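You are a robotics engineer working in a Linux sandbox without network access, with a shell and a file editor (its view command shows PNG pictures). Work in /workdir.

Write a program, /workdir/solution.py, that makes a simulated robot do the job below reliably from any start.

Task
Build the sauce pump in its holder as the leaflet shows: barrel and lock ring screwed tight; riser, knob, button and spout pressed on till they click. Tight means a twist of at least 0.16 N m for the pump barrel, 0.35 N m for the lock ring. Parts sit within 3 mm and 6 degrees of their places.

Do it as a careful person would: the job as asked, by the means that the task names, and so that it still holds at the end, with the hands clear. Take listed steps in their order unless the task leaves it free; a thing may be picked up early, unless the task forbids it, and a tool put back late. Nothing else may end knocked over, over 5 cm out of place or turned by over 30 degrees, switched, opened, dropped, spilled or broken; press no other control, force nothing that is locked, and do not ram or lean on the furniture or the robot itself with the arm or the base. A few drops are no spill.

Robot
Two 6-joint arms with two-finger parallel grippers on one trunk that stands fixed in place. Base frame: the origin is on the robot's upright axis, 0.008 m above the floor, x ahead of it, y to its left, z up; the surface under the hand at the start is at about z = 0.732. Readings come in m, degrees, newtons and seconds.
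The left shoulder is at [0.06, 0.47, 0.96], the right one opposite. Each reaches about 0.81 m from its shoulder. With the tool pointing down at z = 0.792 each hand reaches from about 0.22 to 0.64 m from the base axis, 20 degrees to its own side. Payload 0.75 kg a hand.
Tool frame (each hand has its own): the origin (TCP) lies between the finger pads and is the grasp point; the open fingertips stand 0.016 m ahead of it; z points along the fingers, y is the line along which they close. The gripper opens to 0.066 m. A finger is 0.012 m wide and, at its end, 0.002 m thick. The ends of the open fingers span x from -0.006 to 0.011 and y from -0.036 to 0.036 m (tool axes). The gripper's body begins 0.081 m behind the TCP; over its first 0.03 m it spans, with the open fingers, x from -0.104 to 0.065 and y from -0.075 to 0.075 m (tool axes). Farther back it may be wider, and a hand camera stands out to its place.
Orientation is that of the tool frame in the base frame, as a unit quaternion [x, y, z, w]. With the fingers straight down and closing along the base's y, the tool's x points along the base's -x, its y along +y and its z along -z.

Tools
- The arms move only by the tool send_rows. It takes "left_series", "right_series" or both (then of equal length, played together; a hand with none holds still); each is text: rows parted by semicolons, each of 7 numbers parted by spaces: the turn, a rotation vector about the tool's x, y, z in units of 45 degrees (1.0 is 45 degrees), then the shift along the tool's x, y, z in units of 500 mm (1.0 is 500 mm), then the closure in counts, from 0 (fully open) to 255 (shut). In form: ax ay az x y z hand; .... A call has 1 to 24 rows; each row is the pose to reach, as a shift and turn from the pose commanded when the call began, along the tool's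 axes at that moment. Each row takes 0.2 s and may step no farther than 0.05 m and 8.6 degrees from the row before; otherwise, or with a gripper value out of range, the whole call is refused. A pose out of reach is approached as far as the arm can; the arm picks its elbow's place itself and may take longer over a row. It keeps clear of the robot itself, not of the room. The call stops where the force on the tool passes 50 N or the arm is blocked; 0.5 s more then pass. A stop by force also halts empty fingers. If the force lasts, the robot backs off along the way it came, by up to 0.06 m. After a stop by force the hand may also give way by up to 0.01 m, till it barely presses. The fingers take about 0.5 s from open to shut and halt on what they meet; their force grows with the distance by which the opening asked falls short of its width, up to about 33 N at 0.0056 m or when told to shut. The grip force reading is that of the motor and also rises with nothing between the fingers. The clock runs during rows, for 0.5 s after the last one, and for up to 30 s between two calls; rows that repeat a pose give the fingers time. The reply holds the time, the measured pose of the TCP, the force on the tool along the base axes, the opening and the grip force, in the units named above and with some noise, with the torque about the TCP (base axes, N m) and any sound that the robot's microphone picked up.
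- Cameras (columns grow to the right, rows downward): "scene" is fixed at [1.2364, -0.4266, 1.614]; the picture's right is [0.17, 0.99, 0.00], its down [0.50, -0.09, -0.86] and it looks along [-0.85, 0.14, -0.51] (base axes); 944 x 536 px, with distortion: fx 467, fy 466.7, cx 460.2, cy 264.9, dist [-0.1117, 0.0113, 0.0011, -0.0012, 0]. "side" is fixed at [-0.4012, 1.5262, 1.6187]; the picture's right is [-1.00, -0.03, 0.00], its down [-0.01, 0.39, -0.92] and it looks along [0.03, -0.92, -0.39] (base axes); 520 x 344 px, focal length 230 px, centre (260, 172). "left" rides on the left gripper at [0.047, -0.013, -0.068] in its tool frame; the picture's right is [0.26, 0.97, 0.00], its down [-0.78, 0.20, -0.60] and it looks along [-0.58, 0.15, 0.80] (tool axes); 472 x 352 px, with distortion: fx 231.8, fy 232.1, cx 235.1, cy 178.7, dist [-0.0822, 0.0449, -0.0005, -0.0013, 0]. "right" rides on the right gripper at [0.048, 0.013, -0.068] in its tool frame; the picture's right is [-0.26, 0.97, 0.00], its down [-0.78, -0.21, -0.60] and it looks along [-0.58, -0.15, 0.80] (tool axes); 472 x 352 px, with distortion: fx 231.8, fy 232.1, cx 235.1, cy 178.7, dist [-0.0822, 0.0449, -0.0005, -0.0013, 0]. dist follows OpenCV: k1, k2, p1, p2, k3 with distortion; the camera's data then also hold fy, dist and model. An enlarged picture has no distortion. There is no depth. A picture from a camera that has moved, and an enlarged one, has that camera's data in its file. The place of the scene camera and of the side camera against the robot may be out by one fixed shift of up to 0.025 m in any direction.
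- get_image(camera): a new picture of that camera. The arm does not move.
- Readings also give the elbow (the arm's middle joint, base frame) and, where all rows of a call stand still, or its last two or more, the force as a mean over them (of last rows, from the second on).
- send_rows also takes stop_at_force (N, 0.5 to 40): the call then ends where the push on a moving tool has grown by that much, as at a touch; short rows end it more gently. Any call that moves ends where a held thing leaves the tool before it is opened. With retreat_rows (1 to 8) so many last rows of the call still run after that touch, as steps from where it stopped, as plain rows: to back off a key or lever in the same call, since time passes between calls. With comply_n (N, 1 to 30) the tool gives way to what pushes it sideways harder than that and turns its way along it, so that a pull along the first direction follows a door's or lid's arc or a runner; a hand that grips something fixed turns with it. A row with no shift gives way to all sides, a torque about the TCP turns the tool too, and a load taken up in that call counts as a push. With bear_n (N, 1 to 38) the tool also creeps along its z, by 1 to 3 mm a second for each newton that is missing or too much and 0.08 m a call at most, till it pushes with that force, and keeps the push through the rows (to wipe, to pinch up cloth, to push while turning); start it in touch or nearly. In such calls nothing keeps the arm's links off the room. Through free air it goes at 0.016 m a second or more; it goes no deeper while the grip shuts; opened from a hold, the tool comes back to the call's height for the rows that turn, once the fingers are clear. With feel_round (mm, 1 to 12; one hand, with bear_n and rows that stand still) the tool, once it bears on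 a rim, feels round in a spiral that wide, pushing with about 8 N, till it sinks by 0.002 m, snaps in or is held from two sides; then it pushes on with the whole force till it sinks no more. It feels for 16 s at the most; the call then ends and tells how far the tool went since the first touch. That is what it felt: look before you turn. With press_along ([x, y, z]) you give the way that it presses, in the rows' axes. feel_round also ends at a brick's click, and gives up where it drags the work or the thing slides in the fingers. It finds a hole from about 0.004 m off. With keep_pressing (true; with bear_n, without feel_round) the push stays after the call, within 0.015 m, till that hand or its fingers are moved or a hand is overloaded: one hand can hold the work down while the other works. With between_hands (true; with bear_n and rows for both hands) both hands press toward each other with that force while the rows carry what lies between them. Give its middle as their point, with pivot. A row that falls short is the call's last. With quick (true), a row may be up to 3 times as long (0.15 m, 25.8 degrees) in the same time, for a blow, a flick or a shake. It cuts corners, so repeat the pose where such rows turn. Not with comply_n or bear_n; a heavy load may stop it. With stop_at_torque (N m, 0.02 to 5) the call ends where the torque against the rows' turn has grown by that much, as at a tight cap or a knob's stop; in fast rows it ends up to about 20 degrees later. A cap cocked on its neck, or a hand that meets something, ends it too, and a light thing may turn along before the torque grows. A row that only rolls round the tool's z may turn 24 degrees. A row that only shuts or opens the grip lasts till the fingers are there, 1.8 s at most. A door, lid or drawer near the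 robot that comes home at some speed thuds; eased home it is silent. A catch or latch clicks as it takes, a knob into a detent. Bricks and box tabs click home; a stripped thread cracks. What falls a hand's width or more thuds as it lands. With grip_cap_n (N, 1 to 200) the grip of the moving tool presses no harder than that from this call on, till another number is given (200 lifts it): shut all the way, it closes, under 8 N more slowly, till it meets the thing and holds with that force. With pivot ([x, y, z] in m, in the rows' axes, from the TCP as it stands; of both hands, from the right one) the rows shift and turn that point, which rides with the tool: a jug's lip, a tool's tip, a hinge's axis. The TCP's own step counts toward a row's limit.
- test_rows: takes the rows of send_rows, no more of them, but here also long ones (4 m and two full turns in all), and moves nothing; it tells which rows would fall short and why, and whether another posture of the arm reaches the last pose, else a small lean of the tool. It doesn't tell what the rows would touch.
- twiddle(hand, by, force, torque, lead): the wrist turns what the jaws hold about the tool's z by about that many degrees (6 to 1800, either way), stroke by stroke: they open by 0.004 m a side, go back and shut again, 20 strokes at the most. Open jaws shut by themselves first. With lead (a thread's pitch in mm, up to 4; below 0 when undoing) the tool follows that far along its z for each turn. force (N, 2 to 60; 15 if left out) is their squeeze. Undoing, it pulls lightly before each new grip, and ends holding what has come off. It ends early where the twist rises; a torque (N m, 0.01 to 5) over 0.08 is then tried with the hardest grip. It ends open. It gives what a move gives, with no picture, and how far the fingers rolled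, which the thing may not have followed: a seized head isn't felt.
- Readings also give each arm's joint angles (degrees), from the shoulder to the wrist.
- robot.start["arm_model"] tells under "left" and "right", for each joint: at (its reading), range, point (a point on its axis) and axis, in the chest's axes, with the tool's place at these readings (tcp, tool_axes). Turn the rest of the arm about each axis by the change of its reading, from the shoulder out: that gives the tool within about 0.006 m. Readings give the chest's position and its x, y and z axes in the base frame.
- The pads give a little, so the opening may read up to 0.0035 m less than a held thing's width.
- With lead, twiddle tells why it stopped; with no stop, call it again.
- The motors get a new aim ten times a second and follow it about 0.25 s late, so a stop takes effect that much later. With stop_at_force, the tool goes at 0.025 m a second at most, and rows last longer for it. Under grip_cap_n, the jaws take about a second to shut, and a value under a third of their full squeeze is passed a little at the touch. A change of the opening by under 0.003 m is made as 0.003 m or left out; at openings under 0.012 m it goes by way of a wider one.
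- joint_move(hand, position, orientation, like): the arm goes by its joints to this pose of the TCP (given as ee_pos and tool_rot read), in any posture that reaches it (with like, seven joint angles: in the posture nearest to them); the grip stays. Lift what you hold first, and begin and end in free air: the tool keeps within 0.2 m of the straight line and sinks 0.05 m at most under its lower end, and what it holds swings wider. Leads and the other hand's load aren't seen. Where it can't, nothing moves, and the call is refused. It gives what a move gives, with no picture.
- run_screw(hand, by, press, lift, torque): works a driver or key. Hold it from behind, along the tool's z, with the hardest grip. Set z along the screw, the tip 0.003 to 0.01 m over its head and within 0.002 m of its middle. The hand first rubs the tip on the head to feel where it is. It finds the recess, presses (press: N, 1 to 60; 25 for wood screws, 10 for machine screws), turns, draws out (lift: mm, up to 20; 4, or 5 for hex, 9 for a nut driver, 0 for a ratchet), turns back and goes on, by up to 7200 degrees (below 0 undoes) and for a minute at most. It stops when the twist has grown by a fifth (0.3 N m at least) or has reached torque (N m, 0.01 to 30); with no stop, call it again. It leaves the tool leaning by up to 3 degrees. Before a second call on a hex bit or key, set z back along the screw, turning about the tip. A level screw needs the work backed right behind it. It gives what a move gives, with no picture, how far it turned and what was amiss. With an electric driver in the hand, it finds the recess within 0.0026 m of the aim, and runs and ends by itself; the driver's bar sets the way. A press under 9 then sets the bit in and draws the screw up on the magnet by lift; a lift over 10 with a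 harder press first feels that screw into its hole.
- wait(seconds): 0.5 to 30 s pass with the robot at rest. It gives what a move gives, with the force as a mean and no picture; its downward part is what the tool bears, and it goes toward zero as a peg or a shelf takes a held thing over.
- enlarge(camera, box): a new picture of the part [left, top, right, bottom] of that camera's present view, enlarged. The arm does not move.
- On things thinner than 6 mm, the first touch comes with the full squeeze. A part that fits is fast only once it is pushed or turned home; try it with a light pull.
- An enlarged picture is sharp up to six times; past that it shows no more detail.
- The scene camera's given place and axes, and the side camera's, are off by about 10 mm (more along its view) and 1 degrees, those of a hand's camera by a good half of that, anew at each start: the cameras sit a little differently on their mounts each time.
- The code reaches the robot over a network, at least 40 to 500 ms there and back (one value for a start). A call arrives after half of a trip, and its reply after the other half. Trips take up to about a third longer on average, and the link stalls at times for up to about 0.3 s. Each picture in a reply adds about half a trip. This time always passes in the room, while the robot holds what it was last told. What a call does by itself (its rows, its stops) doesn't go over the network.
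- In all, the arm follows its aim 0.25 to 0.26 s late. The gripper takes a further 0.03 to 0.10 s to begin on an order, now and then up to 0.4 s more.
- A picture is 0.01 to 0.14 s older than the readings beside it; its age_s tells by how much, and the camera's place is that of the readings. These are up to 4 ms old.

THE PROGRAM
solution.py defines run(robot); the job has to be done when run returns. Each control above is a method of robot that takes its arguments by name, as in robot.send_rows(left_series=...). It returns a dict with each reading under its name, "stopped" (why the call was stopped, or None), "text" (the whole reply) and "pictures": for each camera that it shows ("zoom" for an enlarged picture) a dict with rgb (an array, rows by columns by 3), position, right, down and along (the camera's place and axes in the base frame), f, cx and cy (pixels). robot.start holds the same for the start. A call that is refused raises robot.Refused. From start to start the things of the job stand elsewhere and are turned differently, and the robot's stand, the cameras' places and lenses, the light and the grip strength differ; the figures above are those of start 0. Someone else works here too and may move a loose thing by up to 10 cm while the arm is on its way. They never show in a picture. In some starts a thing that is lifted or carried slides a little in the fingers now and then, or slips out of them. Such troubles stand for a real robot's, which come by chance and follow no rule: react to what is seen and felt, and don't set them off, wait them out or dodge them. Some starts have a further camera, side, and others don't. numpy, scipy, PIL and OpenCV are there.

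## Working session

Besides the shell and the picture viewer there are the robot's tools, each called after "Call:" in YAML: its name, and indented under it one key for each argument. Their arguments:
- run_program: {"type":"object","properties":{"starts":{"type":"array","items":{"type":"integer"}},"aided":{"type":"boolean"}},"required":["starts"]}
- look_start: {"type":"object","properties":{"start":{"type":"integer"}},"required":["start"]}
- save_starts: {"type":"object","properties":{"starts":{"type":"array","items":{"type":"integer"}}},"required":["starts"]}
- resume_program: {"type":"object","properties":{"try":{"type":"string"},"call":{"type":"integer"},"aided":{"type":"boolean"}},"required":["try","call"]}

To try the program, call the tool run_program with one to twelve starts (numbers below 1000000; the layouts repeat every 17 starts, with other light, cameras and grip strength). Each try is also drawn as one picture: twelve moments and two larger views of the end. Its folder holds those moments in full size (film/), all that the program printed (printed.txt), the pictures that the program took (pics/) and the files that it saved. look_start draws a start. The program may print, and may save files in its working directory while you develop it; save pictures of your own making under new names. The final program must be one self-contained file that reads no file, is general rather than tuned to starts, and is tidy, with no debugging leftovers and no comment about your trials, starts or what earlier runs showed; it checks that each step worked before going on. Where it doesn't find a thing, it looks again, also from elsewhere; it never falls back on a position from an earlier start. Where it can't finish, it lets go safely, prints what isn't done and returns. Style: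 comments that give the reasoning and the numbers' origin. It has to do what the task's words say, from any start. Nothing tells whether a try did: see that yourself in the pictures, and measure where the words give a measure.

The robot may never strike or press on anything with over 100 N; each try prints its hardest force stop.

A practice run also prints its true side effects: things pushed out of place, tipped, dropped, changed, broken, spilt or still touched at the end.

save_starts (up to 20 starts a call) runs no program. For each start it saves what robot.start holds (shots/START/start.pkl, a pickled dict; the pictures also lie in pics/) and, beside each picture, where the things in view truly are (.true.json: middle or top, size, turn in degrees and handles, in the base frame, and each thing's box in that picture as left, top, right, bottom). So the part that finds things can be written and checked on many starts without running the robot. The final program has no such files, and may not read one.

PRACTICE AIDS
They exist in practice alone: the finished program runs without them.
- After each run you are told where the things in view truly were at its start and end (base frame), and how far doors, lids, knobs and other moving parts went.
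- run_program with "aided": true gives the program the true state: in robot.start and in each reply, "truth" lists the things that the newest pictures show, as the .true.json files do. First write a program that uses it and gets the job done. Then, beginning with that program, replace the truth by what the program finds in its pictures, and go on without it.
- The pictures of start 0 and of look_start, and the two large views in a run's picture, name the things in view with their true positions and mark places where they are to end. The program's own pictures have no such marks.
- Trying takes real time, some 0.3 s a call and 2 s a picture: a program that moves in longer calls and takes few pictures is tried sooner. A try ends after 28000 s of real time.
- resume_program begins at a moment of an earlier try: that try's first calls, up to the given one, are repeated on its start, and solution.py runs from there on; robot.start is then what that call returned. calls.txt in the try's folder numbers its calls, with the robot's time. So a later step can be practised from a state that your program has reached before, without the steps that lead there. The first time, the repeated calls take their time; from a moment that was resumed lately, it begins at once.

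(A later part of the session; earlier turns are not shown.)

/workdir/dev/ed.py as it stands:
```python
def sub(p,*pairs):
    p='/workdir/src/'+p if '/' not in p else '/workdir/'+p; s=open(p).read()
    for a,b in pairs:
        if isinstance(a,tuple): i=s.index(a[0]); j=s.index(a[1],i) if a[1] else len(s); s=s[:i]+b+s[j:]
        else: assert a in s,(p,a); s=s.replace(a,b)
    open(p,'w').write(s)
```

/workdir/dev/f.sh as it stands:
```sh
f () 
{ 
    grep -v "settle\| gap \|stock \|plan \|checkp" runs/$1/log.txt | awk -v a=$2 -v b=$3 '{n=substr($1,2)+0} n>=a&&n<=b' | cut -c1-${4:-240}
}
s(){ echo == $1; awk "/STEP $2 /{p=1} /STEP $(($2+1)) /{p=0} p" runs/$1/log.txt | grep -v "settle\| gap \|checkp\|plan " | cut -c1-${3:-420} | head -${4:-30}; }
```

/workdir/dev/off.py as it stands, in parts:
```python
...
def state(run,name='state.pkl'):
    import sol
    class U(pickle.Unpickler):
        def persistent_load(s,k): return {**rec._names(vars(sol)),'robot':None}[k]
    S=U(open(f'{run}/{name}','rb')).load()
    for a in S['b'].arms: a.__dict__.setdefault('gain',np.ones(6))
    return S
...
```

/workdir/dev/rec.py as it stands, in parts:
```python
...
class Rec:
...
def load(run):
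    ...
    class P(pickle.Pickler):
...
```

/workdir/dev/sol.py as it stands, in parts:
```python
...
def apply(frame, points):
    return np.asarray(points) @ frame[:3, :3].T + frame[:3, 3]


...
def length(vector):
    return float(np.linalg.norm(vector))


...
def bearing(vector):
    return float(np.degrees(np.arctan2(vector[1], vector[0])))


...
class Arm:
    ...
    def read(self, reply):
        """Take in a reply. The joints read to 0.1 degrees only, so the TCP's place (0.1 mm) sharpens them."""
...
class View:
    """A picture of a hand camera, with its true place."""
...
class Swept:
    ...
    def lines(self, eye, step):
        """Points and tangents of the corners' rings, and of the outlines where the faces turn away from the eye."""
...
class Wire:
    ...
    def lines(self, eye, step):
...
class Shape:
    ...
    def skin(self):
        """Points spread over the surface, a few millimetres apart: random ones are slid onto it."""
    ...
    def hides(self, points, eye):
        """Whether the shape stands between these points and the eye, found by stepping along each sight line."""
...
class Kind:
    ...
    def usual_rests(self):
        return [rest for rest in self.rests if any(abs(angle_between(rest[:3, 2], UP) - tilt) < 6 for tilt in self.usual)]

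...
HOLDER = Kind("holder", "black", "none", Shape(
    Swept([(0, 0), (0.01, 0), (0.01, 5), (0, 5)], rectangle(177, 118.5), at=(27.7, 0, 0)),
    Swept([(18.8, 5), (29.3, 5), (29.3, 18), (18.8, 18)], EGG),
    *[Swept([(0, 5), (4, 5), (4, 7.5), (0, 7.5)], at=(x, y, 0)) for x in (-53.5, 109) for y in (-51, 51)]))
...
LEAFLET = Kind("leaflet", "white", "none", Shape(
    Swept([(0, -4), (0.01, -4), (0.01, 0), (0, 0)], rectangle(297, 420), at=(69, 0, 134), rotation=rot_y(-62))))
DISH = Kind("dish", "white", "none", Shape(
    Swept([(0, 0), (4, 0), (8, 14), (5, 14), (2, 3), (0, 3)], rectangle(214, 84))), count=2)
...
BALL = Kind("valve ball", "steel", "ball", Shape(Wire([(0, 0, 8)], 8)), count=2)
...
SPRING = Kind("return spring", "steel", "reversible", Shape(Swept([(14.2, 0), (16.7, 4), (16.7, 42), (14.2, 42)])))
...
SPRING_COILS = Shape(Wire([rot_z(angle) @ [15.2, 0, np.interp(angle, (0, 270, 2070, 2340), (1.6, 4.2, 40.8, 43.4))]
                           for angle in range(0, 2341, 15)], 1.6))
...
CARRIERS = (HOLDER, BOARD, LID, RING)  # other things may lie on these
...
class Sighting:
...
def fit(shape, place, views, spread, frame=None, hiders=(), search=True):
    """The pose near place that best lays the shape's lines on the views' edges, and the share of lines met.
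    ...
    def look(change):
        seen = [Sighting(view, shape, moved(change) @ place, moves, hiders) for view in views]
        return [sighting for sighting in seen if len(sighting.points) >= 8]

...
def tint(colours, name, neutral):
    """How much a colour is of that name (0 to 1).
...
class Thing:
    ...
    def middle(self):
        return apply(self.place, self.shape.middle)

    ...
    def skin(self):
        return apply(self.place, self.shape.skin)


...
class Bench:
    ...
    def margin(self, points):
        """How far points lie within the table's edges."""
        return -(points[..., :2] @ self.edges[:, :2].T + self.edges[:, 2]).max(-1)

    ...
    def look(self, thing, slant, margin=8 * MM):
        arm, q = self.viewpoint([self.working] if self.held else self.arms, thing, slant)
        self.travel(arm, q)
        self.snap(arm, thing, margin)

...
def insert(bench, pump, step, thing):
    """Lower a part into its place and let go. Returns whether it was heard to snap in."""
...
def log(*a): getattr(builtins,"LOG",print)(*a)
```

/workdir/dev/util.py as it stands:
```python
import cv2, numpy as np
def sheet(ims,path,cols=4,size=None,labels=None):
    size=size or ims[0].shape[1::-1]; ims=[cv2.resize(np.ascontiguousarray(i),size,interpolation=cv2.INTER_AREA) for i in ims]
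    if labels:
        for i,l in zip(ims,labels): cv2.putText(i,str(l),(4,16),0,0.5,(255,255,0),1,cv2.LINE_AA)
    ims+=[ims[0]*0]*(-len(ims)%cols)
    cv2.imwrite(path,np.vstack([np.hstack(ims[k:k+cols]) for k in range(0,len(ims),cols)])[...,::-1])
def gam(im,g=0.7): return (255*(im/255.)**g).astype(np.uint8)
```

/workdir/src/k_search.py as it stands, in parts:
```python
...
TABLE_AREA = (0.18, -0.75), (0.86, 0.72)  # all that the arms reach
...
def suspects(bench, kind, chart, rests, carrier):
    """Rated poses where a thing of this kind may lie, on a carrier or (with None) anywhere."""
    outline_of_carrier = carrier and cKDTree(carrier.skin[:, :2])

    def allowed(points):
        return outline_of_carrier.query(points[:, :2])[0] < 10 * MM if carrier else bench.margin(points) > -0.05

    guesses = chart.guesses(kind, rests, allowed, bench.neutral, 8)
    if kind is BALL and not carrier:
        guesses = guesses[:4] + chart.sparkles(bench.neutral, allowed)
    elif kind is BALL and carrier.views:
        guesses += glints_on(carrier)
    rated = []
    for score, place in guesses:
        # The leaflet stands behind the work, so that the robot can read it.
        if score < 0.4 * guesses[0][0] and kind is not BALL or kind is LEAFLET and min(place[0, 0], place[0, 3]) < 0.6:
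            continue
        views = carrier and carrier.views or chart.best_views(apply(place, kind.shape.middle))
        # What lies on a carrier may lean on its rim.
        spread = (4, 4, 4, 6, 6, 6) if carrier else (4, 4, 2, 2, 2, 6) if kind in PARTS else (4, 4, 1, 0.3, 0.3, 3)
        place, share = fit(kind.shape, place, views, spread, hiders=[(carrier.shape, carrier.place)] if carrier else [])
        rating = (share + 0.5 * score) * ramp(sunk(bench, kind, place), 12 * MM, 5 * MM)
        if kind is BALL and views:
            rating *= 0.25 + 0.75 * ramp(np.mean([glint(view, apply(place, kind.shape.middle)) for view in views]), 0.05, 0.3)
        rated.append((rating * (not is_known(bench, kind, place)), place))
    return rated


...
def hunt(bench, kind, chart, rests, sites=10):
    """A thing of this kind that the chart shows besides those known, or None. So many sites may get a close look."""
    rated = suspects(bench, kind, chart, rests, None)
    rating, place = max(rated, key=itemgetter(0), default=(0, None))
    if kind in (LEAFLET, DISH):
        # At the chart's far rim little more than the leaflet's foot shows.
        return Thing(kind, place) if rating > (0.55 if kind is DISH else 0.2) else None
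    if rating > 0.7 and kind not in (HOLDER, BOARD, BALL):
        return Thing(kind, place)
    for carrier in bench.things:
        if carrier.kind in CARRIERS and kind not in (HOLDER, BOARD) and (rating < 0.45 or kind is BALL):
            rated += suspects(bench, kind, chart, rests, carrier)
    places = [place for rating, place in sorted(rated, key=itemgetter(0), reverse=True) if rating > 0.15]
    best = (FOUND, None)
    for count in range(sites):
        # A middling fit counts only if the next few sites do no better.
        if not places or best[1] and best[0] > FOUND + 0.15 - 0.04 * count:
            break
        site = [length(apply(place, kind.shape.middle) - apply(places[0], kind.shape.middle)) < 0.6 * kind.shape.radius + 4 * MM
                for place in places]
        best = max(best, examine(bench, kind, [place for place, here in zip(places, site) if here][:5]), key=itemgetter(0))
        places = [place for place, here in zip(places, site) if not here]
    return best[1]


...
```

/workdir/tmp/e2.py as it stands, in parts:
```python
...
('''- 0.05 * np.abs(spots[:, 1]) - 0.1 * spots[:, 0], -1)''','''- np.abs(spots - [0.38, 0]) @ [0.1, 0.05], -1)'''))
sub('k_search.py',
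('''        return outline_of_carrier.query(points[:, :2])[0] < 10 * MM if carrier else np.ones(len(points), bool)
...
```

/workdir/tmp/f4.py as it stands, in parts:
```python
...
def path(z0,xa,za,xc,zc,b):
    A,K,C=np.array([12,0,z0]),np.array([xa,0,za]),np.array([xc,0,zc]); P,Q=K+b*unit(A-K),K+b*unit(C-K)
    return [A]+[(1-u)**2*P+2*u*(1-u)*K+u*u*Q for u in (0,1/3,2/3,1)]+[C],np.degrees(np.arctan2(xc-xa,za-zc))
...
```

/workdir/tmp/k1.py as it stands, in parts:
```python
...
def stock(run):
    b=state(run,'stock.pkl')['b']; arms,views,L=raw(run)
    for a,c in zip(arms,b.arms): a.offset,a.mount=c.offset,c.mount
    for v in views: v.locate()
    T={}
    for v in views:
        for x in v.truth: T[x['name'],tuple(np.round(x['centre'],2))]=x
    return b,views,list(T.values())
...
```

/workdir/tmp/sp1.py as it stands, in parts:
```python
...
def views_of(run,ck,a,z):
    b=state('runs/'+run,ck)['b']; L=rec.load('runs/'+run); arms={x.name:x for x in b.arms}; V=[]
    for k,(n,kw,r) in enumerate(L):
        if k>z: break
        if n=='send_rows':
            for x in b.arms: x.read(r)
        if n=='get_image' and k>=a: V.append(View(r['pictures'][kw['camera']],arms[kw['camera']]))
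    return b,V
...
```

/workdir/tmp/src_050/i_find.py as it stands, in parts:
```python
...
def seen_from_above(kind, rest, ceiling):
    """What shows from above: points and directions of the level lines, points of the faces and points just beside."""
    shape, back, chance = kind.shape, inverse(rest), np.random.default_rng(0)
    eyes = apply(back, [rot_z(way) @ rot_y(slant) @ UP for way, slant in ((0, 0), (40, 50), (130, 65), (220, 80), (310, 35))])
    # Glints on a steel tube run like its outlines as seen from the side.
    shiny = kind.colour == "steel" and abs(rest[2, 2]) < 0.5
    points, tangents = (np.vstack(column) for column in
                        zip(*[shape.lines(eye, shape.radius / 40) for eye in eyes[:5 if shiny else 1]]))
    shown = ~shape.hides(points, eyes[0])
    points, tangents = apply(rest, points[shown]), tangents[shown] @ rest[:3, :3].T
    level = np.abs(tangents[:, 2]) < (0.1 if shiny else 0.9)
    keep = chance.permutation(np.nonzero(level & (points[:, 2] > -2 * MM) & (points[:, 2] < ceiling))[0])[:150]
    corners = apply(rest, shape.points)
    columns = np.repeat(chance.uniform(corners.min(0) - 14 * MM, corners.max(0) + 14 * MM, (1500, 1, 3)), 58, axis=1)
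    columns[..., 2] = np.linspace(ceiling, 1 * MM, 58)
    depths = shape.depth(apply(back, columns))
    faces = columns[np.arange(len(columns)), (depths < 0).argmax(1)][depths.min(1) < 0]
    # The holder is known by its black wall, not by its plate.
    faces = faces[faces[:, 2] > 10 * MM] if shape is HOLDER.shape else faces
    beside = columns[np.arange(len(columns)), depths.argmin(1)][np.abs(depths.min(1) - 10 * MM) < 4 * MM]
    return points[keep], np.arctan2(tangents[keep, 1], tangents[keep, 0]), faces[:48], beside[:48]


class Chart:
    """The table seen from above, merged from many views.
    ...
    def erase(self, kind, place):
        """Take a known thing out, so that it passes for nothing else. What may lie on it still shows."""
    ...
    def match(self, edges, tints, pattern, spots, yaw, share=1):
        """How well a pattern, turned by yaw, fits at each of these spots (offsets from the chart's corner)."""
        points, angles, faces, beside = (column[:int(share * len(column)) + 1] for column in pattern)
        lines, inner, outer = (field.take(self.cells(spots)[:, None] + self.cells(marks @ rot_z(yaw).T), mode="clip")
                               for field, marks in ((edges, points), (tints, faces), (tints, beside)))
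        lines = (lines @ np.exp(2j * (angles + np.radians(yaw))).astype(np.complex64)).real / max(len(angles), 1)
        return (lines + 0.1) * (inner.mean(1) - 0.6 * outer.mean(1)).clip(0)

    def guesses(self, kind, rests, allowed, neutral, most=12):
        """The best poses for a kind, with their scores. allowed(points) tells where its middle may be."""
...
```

View /workdir/tmp/a.png

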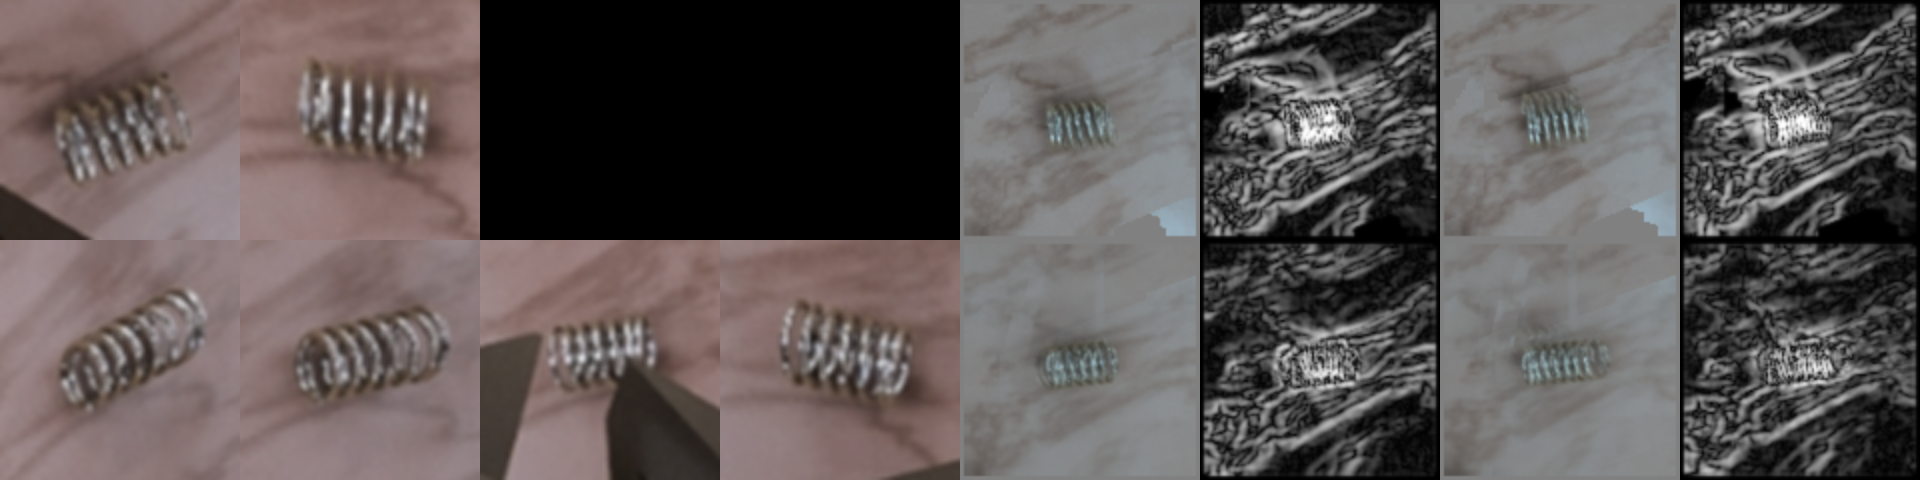

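```bash
cd /workdir && export OMP_NUM_THREADS=1; python3 - <<'E'
import sys; sys.path.insert(0,'dev')
from ed import sub
sub('i_find.py',('''    shiny = kind.colour == "steel" and abs(rest[2, 2]) < 0.5
    points, tangents = (np.vstack(column) for column in
                        zip(*[shape.lines(eye, shape.radius / 40) for eye in eyes[:5 if shiny else 1]]))
    shown = ~shape.hides(points, eyes[0])
''','''    shiny = kind.colour == "steel" and abs(rest[2, 2]) < 0.5 and kind is not SPRING
    lined = SPRING_COILS if kind is SPRING and abs(rest[2, 2]) < 0.5 else shape
    points, tangents = (np.vstack(column) for column in
                        zip(*[lined.lines(eye, shape.radius / 40) for eye in eyes[:5 if shiny else 1]]))
    shown = ~lined.hides(points, eyes[0])
'''))
sub('k_search.py',("place, share = fit(kind.shape, place, views, spread, hiders=[(carrier.shape, carrier.place)] if carrier else [])","place, share = match(kind, [place], views, spread, [(carrier.shape, carrier.place)] if carrier else [])"))
E
python3 dev/build.py >/dev/null; for r in 045_start51 046_start70 046_start77; do . dev/f.sh; s $r 5 130 60 | grep "TROUBLE\|examined\|found\|==" | head -8; done
cat > tmp/sp2.py <<'E'
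import sys; sys.path.insert(0,'tmp')
from sp1 import *
def test(run,a,z,p,area=None):
    b,V=views_of(run,'s4.pkl',a,z); b.things=[t for t in b.things if t.kind is not SPRING]; p=np.array(p)
    c=Chart(V,b.table,*(area or TABLE_AREA))
    for o in b.things:
        if np.abs(o.skin[:,2]-c.table-Chart.CEILING/2).min()<Chart.CEILING/2: c.erase(o.kind,o.place)
    g=c.guesses(SPRING,SPRING.rests,lambda P:b.margin(P)>-.05,b.neutral,8)
    f=lambda L:[(round(float(s),2),round(length(apply(P,SPRING.shape.middle)[:2]-p)*1e3),round(P[2,2])) for s,P in L]
    print(run,len(V),f(g)); print('   ',f(sorted(suspects(b,SPRING,c,SPRING.rests,None),key=lambda e:-e[0])))
if __name__=='__main__':
    test('051_start81',450,462,(.632,.272),((.42,-.08),(.76,.3))); test('051_start81',495,561,(.632,.272))
E
python3 tmp/sp2.py
```

```text
== 045_start51
[323] TROUBLE it slipped out of the fingers [([0.509, 0.276, 0.749], -140.0, 90, [0.729, 0.769])] heard: thud | stopped in row 7 (
[342] examined return spring [0.52 0.02 0.76] 0.12 5.1 0.06
[348] examined return spring [0.52 0.03 0.76] 0.15 5.0 0.08
[352] examined return spring [0.51 0.28 0.76] 0.29 0.1 0.29
[356] examined return spring [0.43 0.3  0.74] 0.08 9.7 0.01
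[360] examined return spring [0.51 0.11 0.75] 0.39 3.0 0.39
[364] examined return spring [0.51 0.28 0.74] 0.19 5.4 0.14
== 046_start70
[354] TROUBLE it slipped out of the fingers [([0.672, 0.272, 0.76], 35.0, 85, [0.735, 0.786])] heard: thud, thud
[371] examined return spring [0.45 0.19 0.77] 0.09 1.5 0.09
[375] examined return spring [0.67 0.26 0.76] 0.46 -0.3 0.46
[375] found [0.67 0.26 0.76] [([0.661, 0.261, 0.759], -140.0, 90, [0.742, 0.776])]
== 046_start77
[373] TROUBLE it slipped out of the fingers [([0.393, 0.065, 0.755], -24.0, 0, [0.732, 0.778])] heard: thud
[393] examined return spring [0.4  0.07 0.75] 0.45 2.5 0.45
[393] found [0.4  0.07 0.75] [([0.393, 0.067, 0.754], -24.0, 0, [0.731, 0.776])]
051_start81 5 [(0.21, 169, 0), (0.2, 177, 0), (0.19, 149, 0), (0.18, 177, 0), (0.18, 143, 0), (0.17, 164, 0), (0.17, 139, 0), (0.17, 153, 0)]
    [(0.32, 188, 0), (0.31, 189, 0), (0.3, 155, 0), (0.27, 151, 0), (0.26, 177, 0), (0.25, 152, 0), (0.24, 174, 0), (0.19, 158, 0)]
051_start81 32 [(0.2, 154, 0), (0.19, 181, 0), (0.18, 170, 0), (0.17, 182, 0), (0.17, 140, 0), (0.16, 149, 0), (0.16, 142, 0), (0.16, 165, 0)]
    [(0.34, 184, 0), (0.33, 190, 0), (0.3, 158, 0), (0.29, 175, 0), (0.27, 171, 0), (0.26, 157, 0), (0.26, 154, 0), (0.23, 142, 0)]
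```

```bash
cd /workdir && export OMP_NUM_THREADS=1; cat > tmp/sp3.py <<'E'
import sys; sys.path.insert(0,'tmp')
from sp1 import *
b,V=views_of('051_start81','s4.pkl',495,561); b.things=[t for t in b.things if t.kind is not SPRING]
c=Chart(V,b.table,*TABLE_AREA)
for o in b.things:
    if np.abs(o.skin[:,2]-c.table-Chart.CEILING/2).min()<Chart.CEILING/2: c.erase(o.kind,o.place)
print([(t.middle,bearing(t.place[:3,0])) for t in b.things if t.kind is LEAFLET],b.neutral)
im=np.clip(128*np.exp(c.colours[4].astype(np.float32)),0,255).astype(np.uint8)
ed=cv2.Canny((c.open*255).astype(np.uint8),50,100); im[ed>0]=(255,0,0)
t=tint(c.colours[6].astype(np.float32),'steel',b.neutral)
cv2.imwrite('tmp/a.png',np.vstack([im,np.dstack([(t*255).astype(np.uint8)]*3)])[...,::-1])
p=np.array([.632,.272])
print([(round(float(s),2),apply(P,SPRING.shape.middle).round(3),round(P[2,2])) for s,P in c.guesses(SPRING,SPRING.rests,lambda P:np.linalg.norm(P[:,:2]-p,axis=1)<.04,b.neutral,3)])
E
python3 tmp/sp3.py; grep -h "stock leaflet" runs/05[01]*/log.txt runs/04[56]*/log.txt | cut -d' ' -f4- | tr '\n' ' '
```

```text
[(array([ 0.76957197, -0.12150025,  0.87153155]), -8.985877653538587)] [-0.12646484  0.01550293]
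[(0.09, array([0.633, 0.264, 0.752]), 0), (0.08, array([0.633, 0.268, 0.752]), 0), (0.08, array([0.638, 0.269, 0.752]), 0)]
[0.76 0.21 0.88] [0.72 0.19 0.87] [0.77 0.31 0.87] [0.79 0.01 0.88] [0.81 0.08 0.87] [0.8  0.05 0.87] [ 0.74 -0.12  0.87] [ 0.78 -0.12  0.87] [0.77 0.16 0.88] [0.74 0.01 0.86] [0.81 0.05 0.86] [ 0.78 -0.12  0.87] [0.81 0.01 0.88] [ 0.77 -0.12  0.87] [0.77 0.1  0.88] [0.76 0.1  0.88] [0.72 0.19 0.87] [0.77 0.03 0.87] [0.77 0.16 0.88] [0.74 0.01 0.87] [0.76 0.1  0.88] [0.72 0.19 0.87] [0.78 0.03 0.87] [0.72 0.07 0.88] [0.78 0.31 0.87] [0.79 0.01 0.88] [0.81 0.08 0.87] [0.81 0.05 0.86] [0.74 0.01 0.87] [0.77 0.17 0.88] [ 0.74 -0.12  0.87] [0.79 0.11 0.87] [ 0.81 -0.09  0.88] [ 0.77 -0.12  0.87] [0.77 0.21 0.88] [0.77 0.03 0.87] [0.72 0.07 0.88] [0.76 0.16 0.88] [0.77 0.05 0.87] [0.74 0.01 0.87] 
```

View /workdir/tmp/a.png

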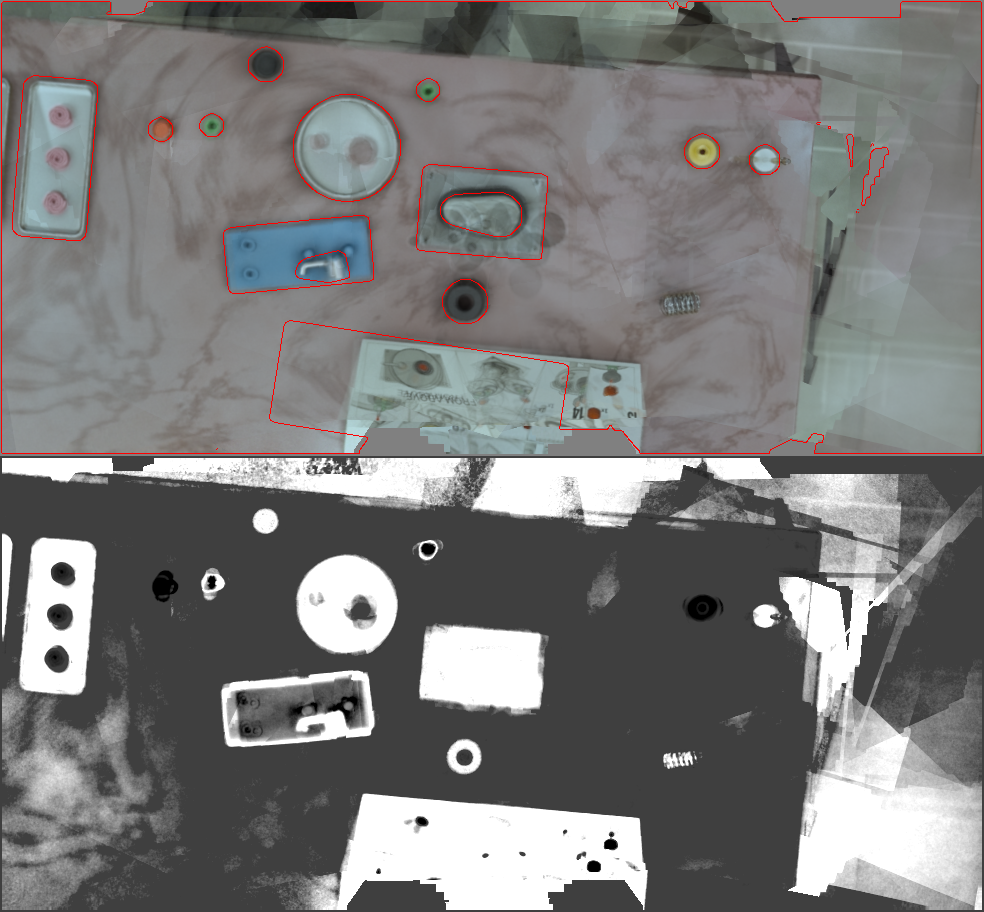

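```bash
cd /workdir && export OMP_NUM_THREADS=1; cat > tmp/lf1.py <<'E'
import sys; sys.path.insert(0,'dev')
from off import *
import collections,re
D=collections.defaultdict(list)
for f in sorted(glob.glob('runs/04[456]_*/stock.pkl')+glob.glob('runs/05[01]_*/stock.pkl')):
    run=os.path.dirname(f); b=state(run,'stock.pkl')['b']; n=int(run.split('start')[1])
    h=[t for t in b.things if t.kind is HOLDER][0]
    D[n%17].append((run[5:],[(*t.middle[:2].round(2).tolist(),round(bearing(t.place[:3,0]))) for t in b.things if t.kind is LEAFLET],round(h.middle[1],2)))
for k in sorted(D): print(k,D[k][0][2],[(r,*l) for r,l,h in D[k]])
E
python3 tmp/lf1.py | sed 's/_start/:/g'
```

```text
0 0.03 [('045:51', (0.78, 0.03, 4)), ('046:68', (0.77, 0.03, 4)), ('051:85', (0.77, 0.03, 4))]
1 -0.03 [('045:52', (0.72, 0.07, 2)), ('046:69', (0.72, 0.07, 2))]
2 0.11 [('044:53', (0.76, 0.16, -6)), ('046:70', (0.76, 0.16, -6))]
3 0.19 [('045:54', (0.78, 0.31, 8)), ('050:71', (0.77, 0.31, 8))]
4 0.0 [('044:55',), ('046:72', (0.77, 0.05, -2))]
5 0.06 [('045:73', (0.77, 0.16, 2)), ('050:90', (0.77, 0.16, 2)), ('051:90', (0.77, 0.16, 2))]
6 -0.05 [('044:40', (0.79, 0.02, 5)), ('045:57', (0.79, 0.01, 5)), ('050:74', (0.79, 0.01, 6))]
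7 0.04 [('044:41', (0.81, 0.08, -3)), ('045:58', (0.81, 0.08, -3)), ('050:75', (0.81, 0.08, -3))]
8 -0.05 [('044:42',), ('045:59', (0.81, 0.05, -1)), ('050:76', (0.8, 0.05, -1)), ('051:76', (0.81, 0.05, -1))]
9 -0.08 [('044:43',), ('045:60', (0.74, 0.01, -6)), ('046:77', (0.74, 0.01, -6)), ('050:94', (0.74, 0.01, -6)), ('051:94', (0.74, 0.01, -6))]
10 -0.18 [('044:44', (0.75, -0.11, 6)), ('046:61', (0.74, -0.12, 6)), ('050:78', (0.74, -0.12, 6))]
11 -0.17 [('044:45', (0.78, -0.01, -3)), ('046:62', (0.79, 0.11, -2)), ('050:79', (0.78, -0.12, -4)), ('051:79', (0.78, -0.12, -4))]
12 -0.02 [('044:46',), ('046:63', (0.81, -0.09, -6)), ('051:80', (0.81, 0.0, -1))]
13 -0.03 [('044:47',), ('046:64', (0.77, -0.12, -10)), ('051:81', (0.77, -0.12, -9))]
14 0.11 [('044:48',), ('046:65', (0.77, 0.22, 0)), ('051:82', (0.77, 0.1, 0))]
15 -0.05 [('045:49', (0.76, 0.09, -1)), ('050:66', (0.76, 0.21, -2)), ('051:83', (0.76, 0.1, 0))]
16 0.04 [('045:50', (0.72, 0.19, -1)), ('050:67', (0.72, 0.19, -1)), ('051:84', (0.72, 0.19, -1))]
```

```bash
cd /workdir && export OMP_NUM_THREADS=1; cat dev/rec.py | head -60; cat > tmp/lf2.py <<'E'
import sys; sys.path.insert(0,'dev')
from off import *
def survey_views(run):
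    b=state('runs/'+run,'stock.pkl')['b']; arms={x.name:x for x in b.arms}; V=[]; f=open(f'runs/{run}/log.pkl','rb')
    while len(V)<32:
        n,kw,r=pickle.load(f)
        if n=='send_rows':
            for x in b.arms: x.read(r)
        if n=='get_image':
            p=r['pictures'][kw['camera']]; p['rgb']=cv2.imdecode(p['rgb'],cv2.IMREAD_COLOR); V.append(View(p,arms[kw['camera']]))
    return b,V
if __name__=='__main__':
  ims=[]
  for run in sys.argv[1:]:
    b,V=survey_views(run); c=Chart(V,b.table,(.54,-.45),(.86,.55)); b.things=[]
    al=lambda P:b.margin(P)>-.05
    f=lambda L:[(round(float(s),2),*apply(P,LEAFLET.shape.middle)[:2].round(2).tolist(),round(bearing(P[:3,0]))) for s,P in L]
    print(run,f(c.guesses(LEAFLET,LEAFLET.usual_rests(),al,b.neutral,8))); print('   ',f(suspects(b,LEAFLET,c,LEAFLET.usual_rests(),None)))
    im=np.clip(128*np.exp(c.colours[1].astype(np.float32)),0,255).astype(np.uint8)
    g=c.low+np.stack(np.indices(c.open.shape),-1)*c.CELL
    im[np.abs(b.margin(g)+.05)<.001]=(255,0,0)
    t=tint(c.colours[6].astype(np.float32),'white',b.neutral)
    ims.append(np.hstack([im,np.dstack([(t*255).astype(np.uint8)]*3)]))
  cv2.imwrite('tmp/a.png',np.vstack(ims)[...,::-1])
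E
python3 tmp/lf2.py 051_start81 046_start62 046_start63 051_start82 050_start66
```

```text
"""Development only: a robot wrapper that logs every call and reply."""
import pickle, numpy as np, cv2
class Rec:
    def __init__(s, robot):
        s._r=robot; s.start=robot.start; s.Refused=robot.Refused
        s._f=open('log.pkl','wb'); s.calls=-1; s.truth=[]; s.now=0; s._put('start',{},robot.start)
    def _put(s,name,kw,r):
        r=dict(r); s.calls+=1; s.now=r.get('time_s',s.now)
        new=r.get('truth') or []
        s.latest=new or getattr(s,'latest',[])
        for x in new:
            same=[t for t in s.truth if t['name']==x['name'] and not any(t is n for n in new)]
            near=[t for t in same if np.linalg.norm(np.array(t['centre'])-x['centre'])<.006]
            drop=near if x['name'] in('valve ball','portion ring') else same
            s.truth=[t for t in s.truth if not any(t is d for d in drop)]+[x]
        if r.get('pictures'):
            r['pictures']={c:{**p,'rgb':cv2.imencode('.png',p['rgb'])[1]} for c,p in r['pictures'].items()}
        pickle.dump((name,kw,r),s._f); s._f.flush()
    def note(s,tag,**kw):
        pickle.dump(('note',dict(tag=tag,**kw),{}),s._f); s._f.flush()
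    def __getattr__(s,name):
        def f(**kw):
            r=getattr(s._r,name)(**kw); s._put(name,kw,r); return r
        return f
def load(run):
    import glob
    p=run if '/' in str(run) else glob.glob(f'/workdir/runs/{int(run):03d}_*')[0]
    out=[]
    with open(p+'/log.pkl','rb') as f:
        while True:
            try: n,kw,r=pickle.load(f)
            except Exception: break
            for c,pic in (r.get('pictures') or {}).items(): pic['rgb']=cv2.imdecode(pic['rgb'],cv2.IMREAD_COLOR)
            out.append((n,kw,r))
    return out

def _names(G):
    out={}
    def add(k,v):
        if isinstance(v,type) and v.__module__==G['Arm'].__module__ or type(v).__name__ in('Shape','Kind'): out.setdefault(k,v)
    for k,v in G.items():
        add(k,v)
        if isinstance(v,dict) and k.isupper():
            for kk,vv in v.items(): add(f'{k}/{kk}',vv)
    return out
def save_state(obj,path,G):
    ids={id(v):k for k,v in _names(G).items()}
    class P(pickle.Pickler):
        def persistent_id(s,o): return 'robot' if isinstance(o,Rec) else ids.get(id(o))
    with open(path,'wb') as f: P(f).dump(obj)
def load_state(path,G,robot=None):
    names={**_names(G),'robot':robot}
    class U(pickle.Unpickler):
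        def persistent_load(s,k): return names[k]
    return U(open(path,'rb')).load()
051_start81 [(0.45, 0.78, -0.01, -6), (0.23, 0.77, -0.13, -5), (0.22, 0.79, 0.11, -5), (0.19, 0.65, 0.0, 176), (0.13, 0.66, 0.12, 180), (0.09, 0.8, -0.02, -24), (0.09, 0.58, -0.18, 74), (0.09, 0.55, 0.02, 15)]
    [(0.23, 0.78, -0.01, -6), (0.31, 0.77, -0.12, -9), (0.28, 0.79, 0.1, -4)]
046_start62 [(0.27, 0.78, -0.0, -2), (0.15, 0.79, 0.11, -2), (0.09, 0.78, -0.14, -1), (0.09, 0.65, 0.0, 180), (0.08, 0.82, -0.18, -175), (0.07, 0.81, -0.05, -176), (0.07, 0.62, -0.29, 2), (0.07, 0.65, 0.11, -178)]
    [(0.14, 0.78, -0.0, -2), (0.3, 0.79, 0.11, -2)]
046_start63 [(0.58, 0.81, 0.01, 0), (0.31, 0.68, 0.01, -178), (0.3, 0.81, -0.1, -1), (0.18, 0.81, 0.12, 1), (0.15, 0.68, 0.12, -179), (0.12, 0.81, -0.22, 0), (0.09, 0.68, -0.14, 176), (0.09, 0.72, -0.21, -133)]
    [(0.29, 0.81, 0.01, 0), (0.32, 0.81, -0.09, -6)]
051_start82 [(0.53, 0.77, 0.09, 0), (0.28, 0.77, -0.03, 0), (0.26, 0.77, 0.2, 0), (0.19, 0.64, 0.09, -177), (0.13, 0.64, 0.21, -176), (0.12, 0.77, -0.15, 0), (0.11, 0.57, 0.04, 59), (0.11, 0.72, 0.26, 178)]
    [(0.91, 0.77, 0.1, 0), (0.34, 0.77, -0.02, -4), (0.42, 0.77, 0.2, -1)]
050_start66 [(0.49, 0.76, 0.09, -1), (0.27, 0.76, -0.03, -1), (0.24, 0.76, 0.2, -1), (0.17, 0.63, 0.09, -177), (0.1, 0.71, 0.12, 167), (0.1, 0.63, 0.21, -174), (0.1, 0.8, 0.06, -20), (0.09, 0.68, 0.07, -164)]
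    [(0.25, 0.76, 0.09, -1), (0.44, 0.76, -0.04, 0), (0.58, 0.76, 0.21, -2)]
```

View /workdir/tmp/a.png

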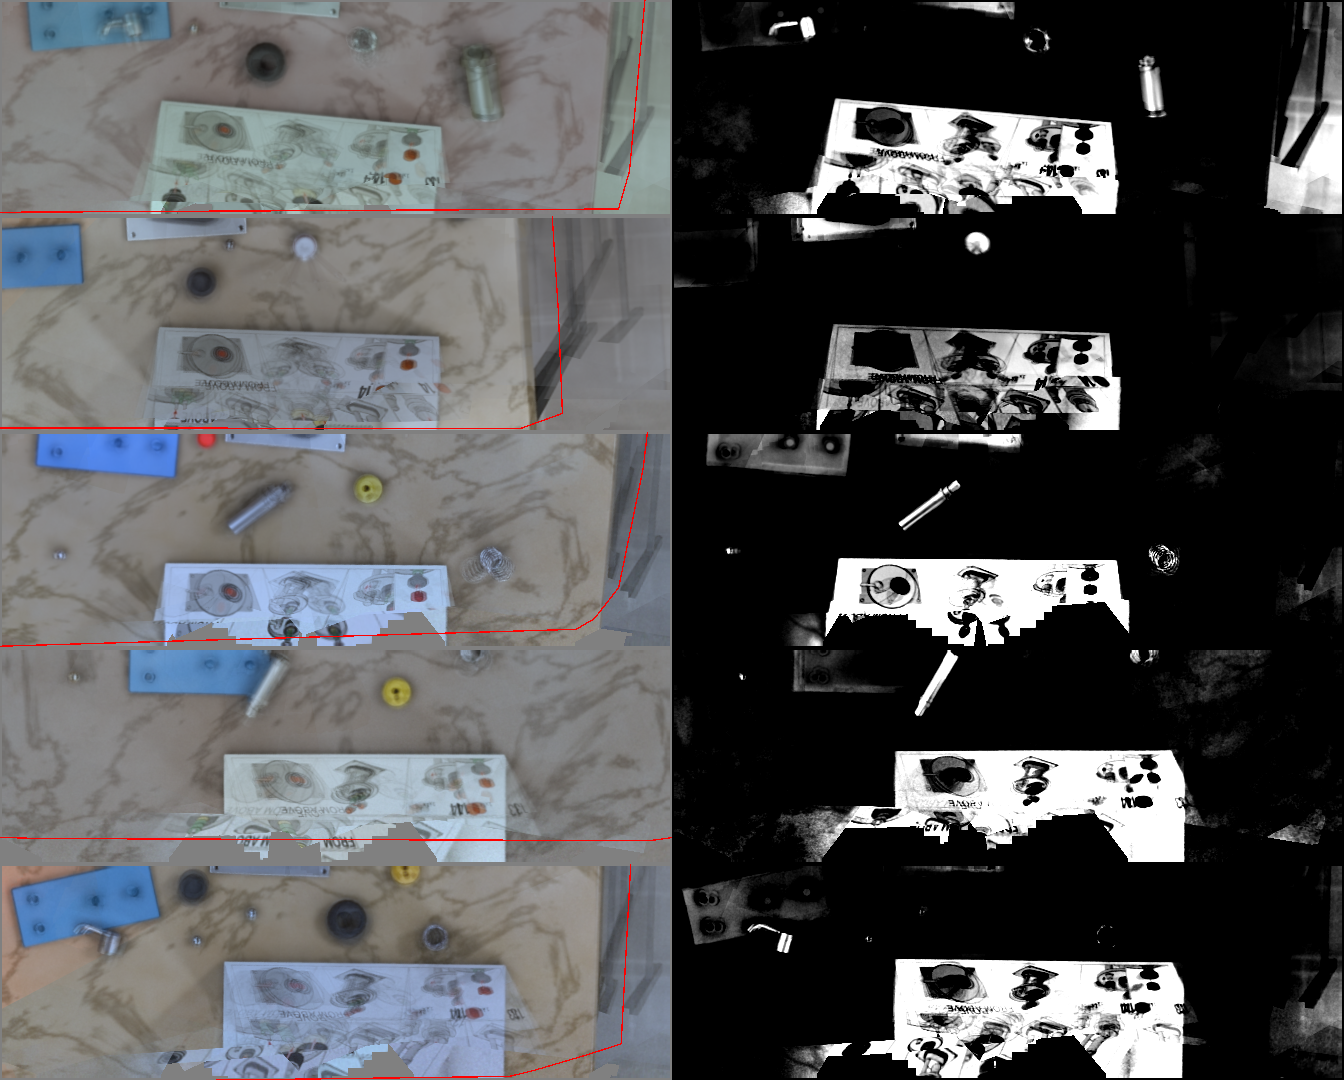

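```bash
cd /workdir && export OMP_NUM_THREADS=1; cat > tmp/lf3.py <<'E'
import sys; sys.path.insert(0,'tmp')
from lf2 import *
runs=sorted([f.split('/')[1] for f in glob.glob('runs/04[456]_*/stock.pkl')+glob.glob('runs/05[01]_*/stock.pkl')],key=lambda r:int(r.split('start')[1])%17)
for run in runs[int(sys.argv[1])::2]:
    b,V=survey_views(run); c=Chart(V,b.table,(.54,-.45),(.86,.6)); b.things=[]
    al=lambda P:(b.margin(P)>-.05)&(P[:,0]>.6)
    f=lambda L:[(round(float(s),2),*apply(P,LEAFLET.shape.middle)[:2].round(3).tolist(),round(bearing(P[:3,0]))) for s,P in L if P[0,0]>.6][:2]
    print('%02d'%(int(run.split('start')[1])%17),run,f(c.guesses(LEAFLET,LEAFLET.usual_rests(),al,b.neutral,4)),flush=True)
E
(python3 tmp/lf3.py 0 > tmp/o0.txt & python3 tmp/lf3.py 1 > tmp/o1.txt; wait); sort tmp/o0.txt tmp/o1.txt | sed 's/_start/:/'
```

```text
00 045:51 [(0.53, 0.777, 0.028, 4), (0.27, 0.786, -0.096, 4)]
00 046:68 [(0.5, 0.776, 0.027, 3), (0.28, 0.785, -0.096, 4)]
00 051:85 [(0.53, 0.777, 0.028, 4), (0.27, 0.785, -0.096, 4)]
01 045:52 [(0.44, 0.723, 0.068, 2), (0.22, 0.726, -0.075, 1)]
01 046:69 [(0.47, 0.72, 0.068, 2), (0.24, 0.717, 0.169, 2)]
02 044:53 [(0.37, 0.764, 0.16, -6), (0.22, 0.752, 0.039, -6)]
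02 046:70 [(0.36, 0.765, 0.162, -6), (0.21, 0.753, 0.04, -6)]
03 045:54 [(0.6, 0.776, 0.309, 9), (0.3, 0.794, 0.189, 8)]
03 050:71 [(0.51, 0.774, 0.308, 9), (0.27, 0.792, 0.184, 9)]
04 044:55 [(0.47, 0.775, 0.046, -2), (0.2, 0.777, 0.16, -1)]
04 046:72 [(0.53, 0.775, 0.048, -2), (0.28, 0.778, 0.151, -2)]
05 045:73 [(0.44, 0.776, 0.163, 2), (0.26, 0.78, 0.039, 2)]
05 050:90 [(0.52, 0.776, 0.162, 2), (0.29, 0.771, 0.274, 3)]
05 051:90 [(0.53, 0.776, 0.162, 2), (0.3, 0.771, 0.274, 3)]
06 044:40 [(0.42, 0.797, 0.012, 5), (0.21, 0.786, 0.125, 5)]
06 045:57 [(0.57, 0.795, 0.011, 5), (0.3, 0.788, 0.11, 5)]
06 050:74 [(0.5, 0.795, 0.011, 5), (0.26, 0.788, 0.11, 5)]
07 044:41 [(0.47, 0.81, 0.072, -5), (0.26, 0.8, -0.054, -5)]
07 045:58 [(0.25, 0.81, 0.072, -5), (0.14, 0.801, -0.049, -5)]
07 050:75 [(0.29, 0.809, 0.075, -4), (0.17, 0.8, -0.048, -4)]
08 044:42 [(0.62, 0.81, 0.048, -1), (0.29, 0.808, 0.151, -1)]
08 045:59 [(0.36, 0.808, 0.04, -2), (0.19, 0.802, -0.077, -2)]
08 050:76 [(0.43, 0.808, 0.034, -2), (0.19, 0.81, 0.2, -1)]
08 051:76 [(0.44, 0.808, 0.04, -2), (0.22, 0.802, -0.08, -2)]
09 044:43 [(0.42, 0.741, 0.012, -6), (0.22, 0.726, -0.129, -6)]
09 045:60 [(0.3, 0.741, 0.012, -6), (0.16, 0.726, -0.129, -6)]
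09 046:77 [(0.46, 0.742, 0.014, -6), (0.24, 0.729, -0.112, -6)]
09 050:94 [(0.48, 0.742, 0.011, -6), (0.26, 0.729, -0.112, -6)]
09 051:94 [(0.48, 0.742, 0.011, -6), (0.25, 0.729, -0.112, -6)]
10 044:44 [(0.33, 0.747, -0.114, 5), (0.26, 0.761, -0.236, 6)]
10 046:61 [(0.43, 0.747, -0.112, 6), (0.24, 0.759, -0.237, 6)]
10 050:78 [(0.33, 0.747, -0.117, 5), (0.25, 0.761, -0.237, 6)]
11 044:45 [(0.57, 0.784, -0.006, -2), (0.3, 0.782, -0.122, -2)]
11 046:62 [(0.28, 0.784, -0.005, -2), (0.15, 0.789, 0.107, -2)]
11 050:79 [(0.46, 0.786, -0.005, -2), (0.24, 0.782, -0.129, -2)]
11 051:79 [(0.45, 0.786, -0.005, -2), (0.24, 0.782, -0.122, -2)]
12 044:46 [(0.5, 0.809, 0.009, 0), (0.18, 0.804, -0.117, -2)]
12 046:63 [(0.58, 0.81, 0.008, 0), (0.3, 0.809, -0.103, -1)]
12 051:80 [(0.46, 0.812, 0.008, -1), (0.24, 0.81, -0.118, 0)]
13 044:47 [(0.5, 0.782, -0.006, -5), (0.26, 0.771, -0.129, -5)]
13 046:64 [(0.36, 0.782, -0.005, -6), (0.18, 0.77, -0.13, -6)]
13 051:81 [(0.45, 0.782, -0.006, -6), (0.23, 0.771, -0.129, -5)]
14 044:48 [(0.48, 0.773, 0.095, 0), (0.28, 0.773, -0.026, 0)]
14 046:65 [(0.26, 0.771, 0.095, 0), (0.15, 0.771, -0.026, 0)]
14 051:82 [(0.53, 0.771, 0.095, 0), (0.28, 0.771, -0.026, 0)]
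15 045:49 [(0.43, 0.759, 0.093, -1), (0.22, 0.761, 0.195, -1)]
15 050:66 [(0.49, 0.761, 0.095, -1), (0.27, 0.759, -0.03, -1)]
15 051:83 [(0.45, 0.762, 0.095, -1), (0.25, 0.761, -0.03, -1)]
16 045:50 [(0.34, 0.716, 0.194, -1), (0.19, 0.716, 0.296, -1)]
16 050:67 [(0.19, 0.714, 0.19, -1), (0.11, 0.717, 0.296, -2)]
16 051:84 [(0.21, 0.714, 0.19, -1), (0.11, 0.717, 0.296, -2)]
```

```bash
cd /workdir && export OMP_NUM_THREADS=1; python3 - <<'E'
import sys; sys.path.insert(0,'dev')
from ed import sub
sub('k_search.py',('''    if kind is BALL and not carrier:
''','''    if kind is LEAFLET:
        # It stands behind the work and faces the robot. No single view shows enough of it for a fit.
        return [(score, place) for score, place in guesses if min(place[0, 0], place[0, 3]) > 0.6]
    if kind is BALL and not carrier:
'''),('''        # The leaflet stands behind the work, so that the robot can read it.
        if score < 0.4 * guesses[0][0] and kind is not BALL or kind is LEAFLET and min(place[0, 0], place[0, 3]) < 0.6:
''','''        if score < 0.4 * guesses[0][0] and kind is not BALL:
'''),('''        # At the chart's far rim little more than the leaflet's foot shows.
        return Thing(kind, place) if rating > (0.55 if kind is DISH else 0.2) else None''','''        # These are only to be kept clear of, so they need no close look.
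        return Thing(kind, place) if rating > (0.55 if kind is DISH else 0.07) else None'''))
E
python3 dev/build.py >/dev/null
cat > tmp/sp2.py <<'E'
import sys; sys.path.insert(0,'tmp')
from sp1 import *
from lf2 import survey_views
def test(run,a,z,p,area=None):
    b0,V0=survey_views(run); b0.things=[]; lf=hunt(b0,LEAFLET,Chart(V0,b0.table,(.54,-.45),(.86,.6)),LEAFLET.usual_rests())
    b,V=views_of(run,'s4.pkl',a,z); b.things=[t for t in b.things if t.kind not in(SPRING,LEAFLET)]+[lf]; p=np.array(p)
    c=Chart(V,b.table,*(area or TABLE_AREA))
    for o in b.things:
        if np.abs(o.skin[:,2]-c.table-Chart.CEILING/2).min()<Chart.CEILING/2: c.erase(o.kind,o.place)
    g=c.guesses(SPRING,SPRING.rests,lambda P:b.margin(P)>-.05,b.neutral,8)
    f=lambda L:[(round(float(s),2),round(length(apply(P,SPRING.shape.middle)[:2]-p)*1e3),round(P[2,2])) for s,P in L]
    print(run,len(V),f(g)); print('   ',f(sorted(suspects(b,SPRING,c,SPRING.rests,None),key=lambda e:-e[0])))
    print('   carriers',f(sorted(sum([suspects(b,SPRING,c,SPRING.rests,t) for t in b.things if t.kind in CARRIERS],[]),key=lambda e:-e[0]))[:8])
if __name__=='__main__':
    test('051_start81',450,462,(.632,.272),((.42,-.08),(.76,.3))); test('051_start81',495,561,(.632,.272))
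    test('045_start51',323,340,(.509,.276)); test('046_start70',354,369,(.665,.265))
E
python3 tmp/sp2.py
```

```text
051_start81 5 [(0.15, 4, 0), (0.14, 1, 0), (0.14, 1, 0), (0.13, 294, 0), (0.13, 314, 0), (0.13, 254, 0), (0.12, 294, 0), (0.12, 144, 0)]
    [(0.61, 3, 0), (0.57, 6, 0), (0.57, 7, 0), (0.19, 301, 0), (0.18, 309, 0), (0.17, 305, 0), (0.14, 134, 0), (0.11, 266, 0)]
   carriers [(0.23, 242, 0), (0.23, 245, 0), (0.19, 278, 0), (0.18, 270, 0), (0.16, 245, 0), (0.14, 280, 0), (0.11, 253, 0), (0.07, 324, 0)]
051_start81 32 [(0.15, 708, 0), (0.15, 719, 0), (0.15, 731, 0), (0.15, 1039, 0), (0.15, 1041, 0), (0.14, 706, 0), (0.13, 780, 0), (0.13, 229, 0)]
    [(0.25, 228, 0), (0.23, 1049, 0), (0.22, 781, 0), (0.22, 1050, 0), (0.22, 733, 0), (0.2, 729, 0), (0.19, 696, 0), (0.18, 695, 0)]
   carriers [(0.23, 760, 1), (0.21, 506, 0), (0.21, 492, 0), (0.2, 494, 0), (0.2, 493, 0), (0.2, 504, 0), (0.2, 536, 0), (0.19, 490, 0)]
045_start51 5 [(0.17, 83, 0), (0.14, 75, 0), (0.14, 81, 0), (0.14, 94, 0), (0.13, 83, 0), (0.13, 92, 0), (0.12, 62, 0), (0.11, 71, 0)]
    [(0.28, 78, 0), (0.27, 72, 0), (0.26, 88, 0), (0.26, 82, 0), (0.25, 95, 0), (0.25, 103, 0), (0.22, 63, 0), (0.2, 60, 0)]
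   carriers [(0.16, 378, 0), (0.16, 284, 0), (0.15, 234, 0), (0.14, 234, 0), (0.13, 390, 0), (0.13, 387, 0), (0.12, 381, 0), (0.12, 252, 0)]
046_start70 5 [(0.17, 6, 0), (0.16, 6, 0), (0.15, 10, 0), (0.15, 220, 0), (0.14, 19, 0), (0.13, 15, 0), (0.13, 199, 0), (0.13, 232, 0)]
    [(0.6, 5, 0), (0.58, 5, 0), (0.57, 5, 0), (0.53, 4, 0), (0.42, 5, 0), (0.29, 237, 0), (0.19, 201, 0), (0.19, 218, 0)]
   carriers [(0.16, 324, 0), (0.16, 338, 0), (0.16, 394, 0), (0.15, 220, 0), (0.14, 192, 0), (0.13, 333, 0), (0.13, 213, 0), (0.13, 327, 1)]
```

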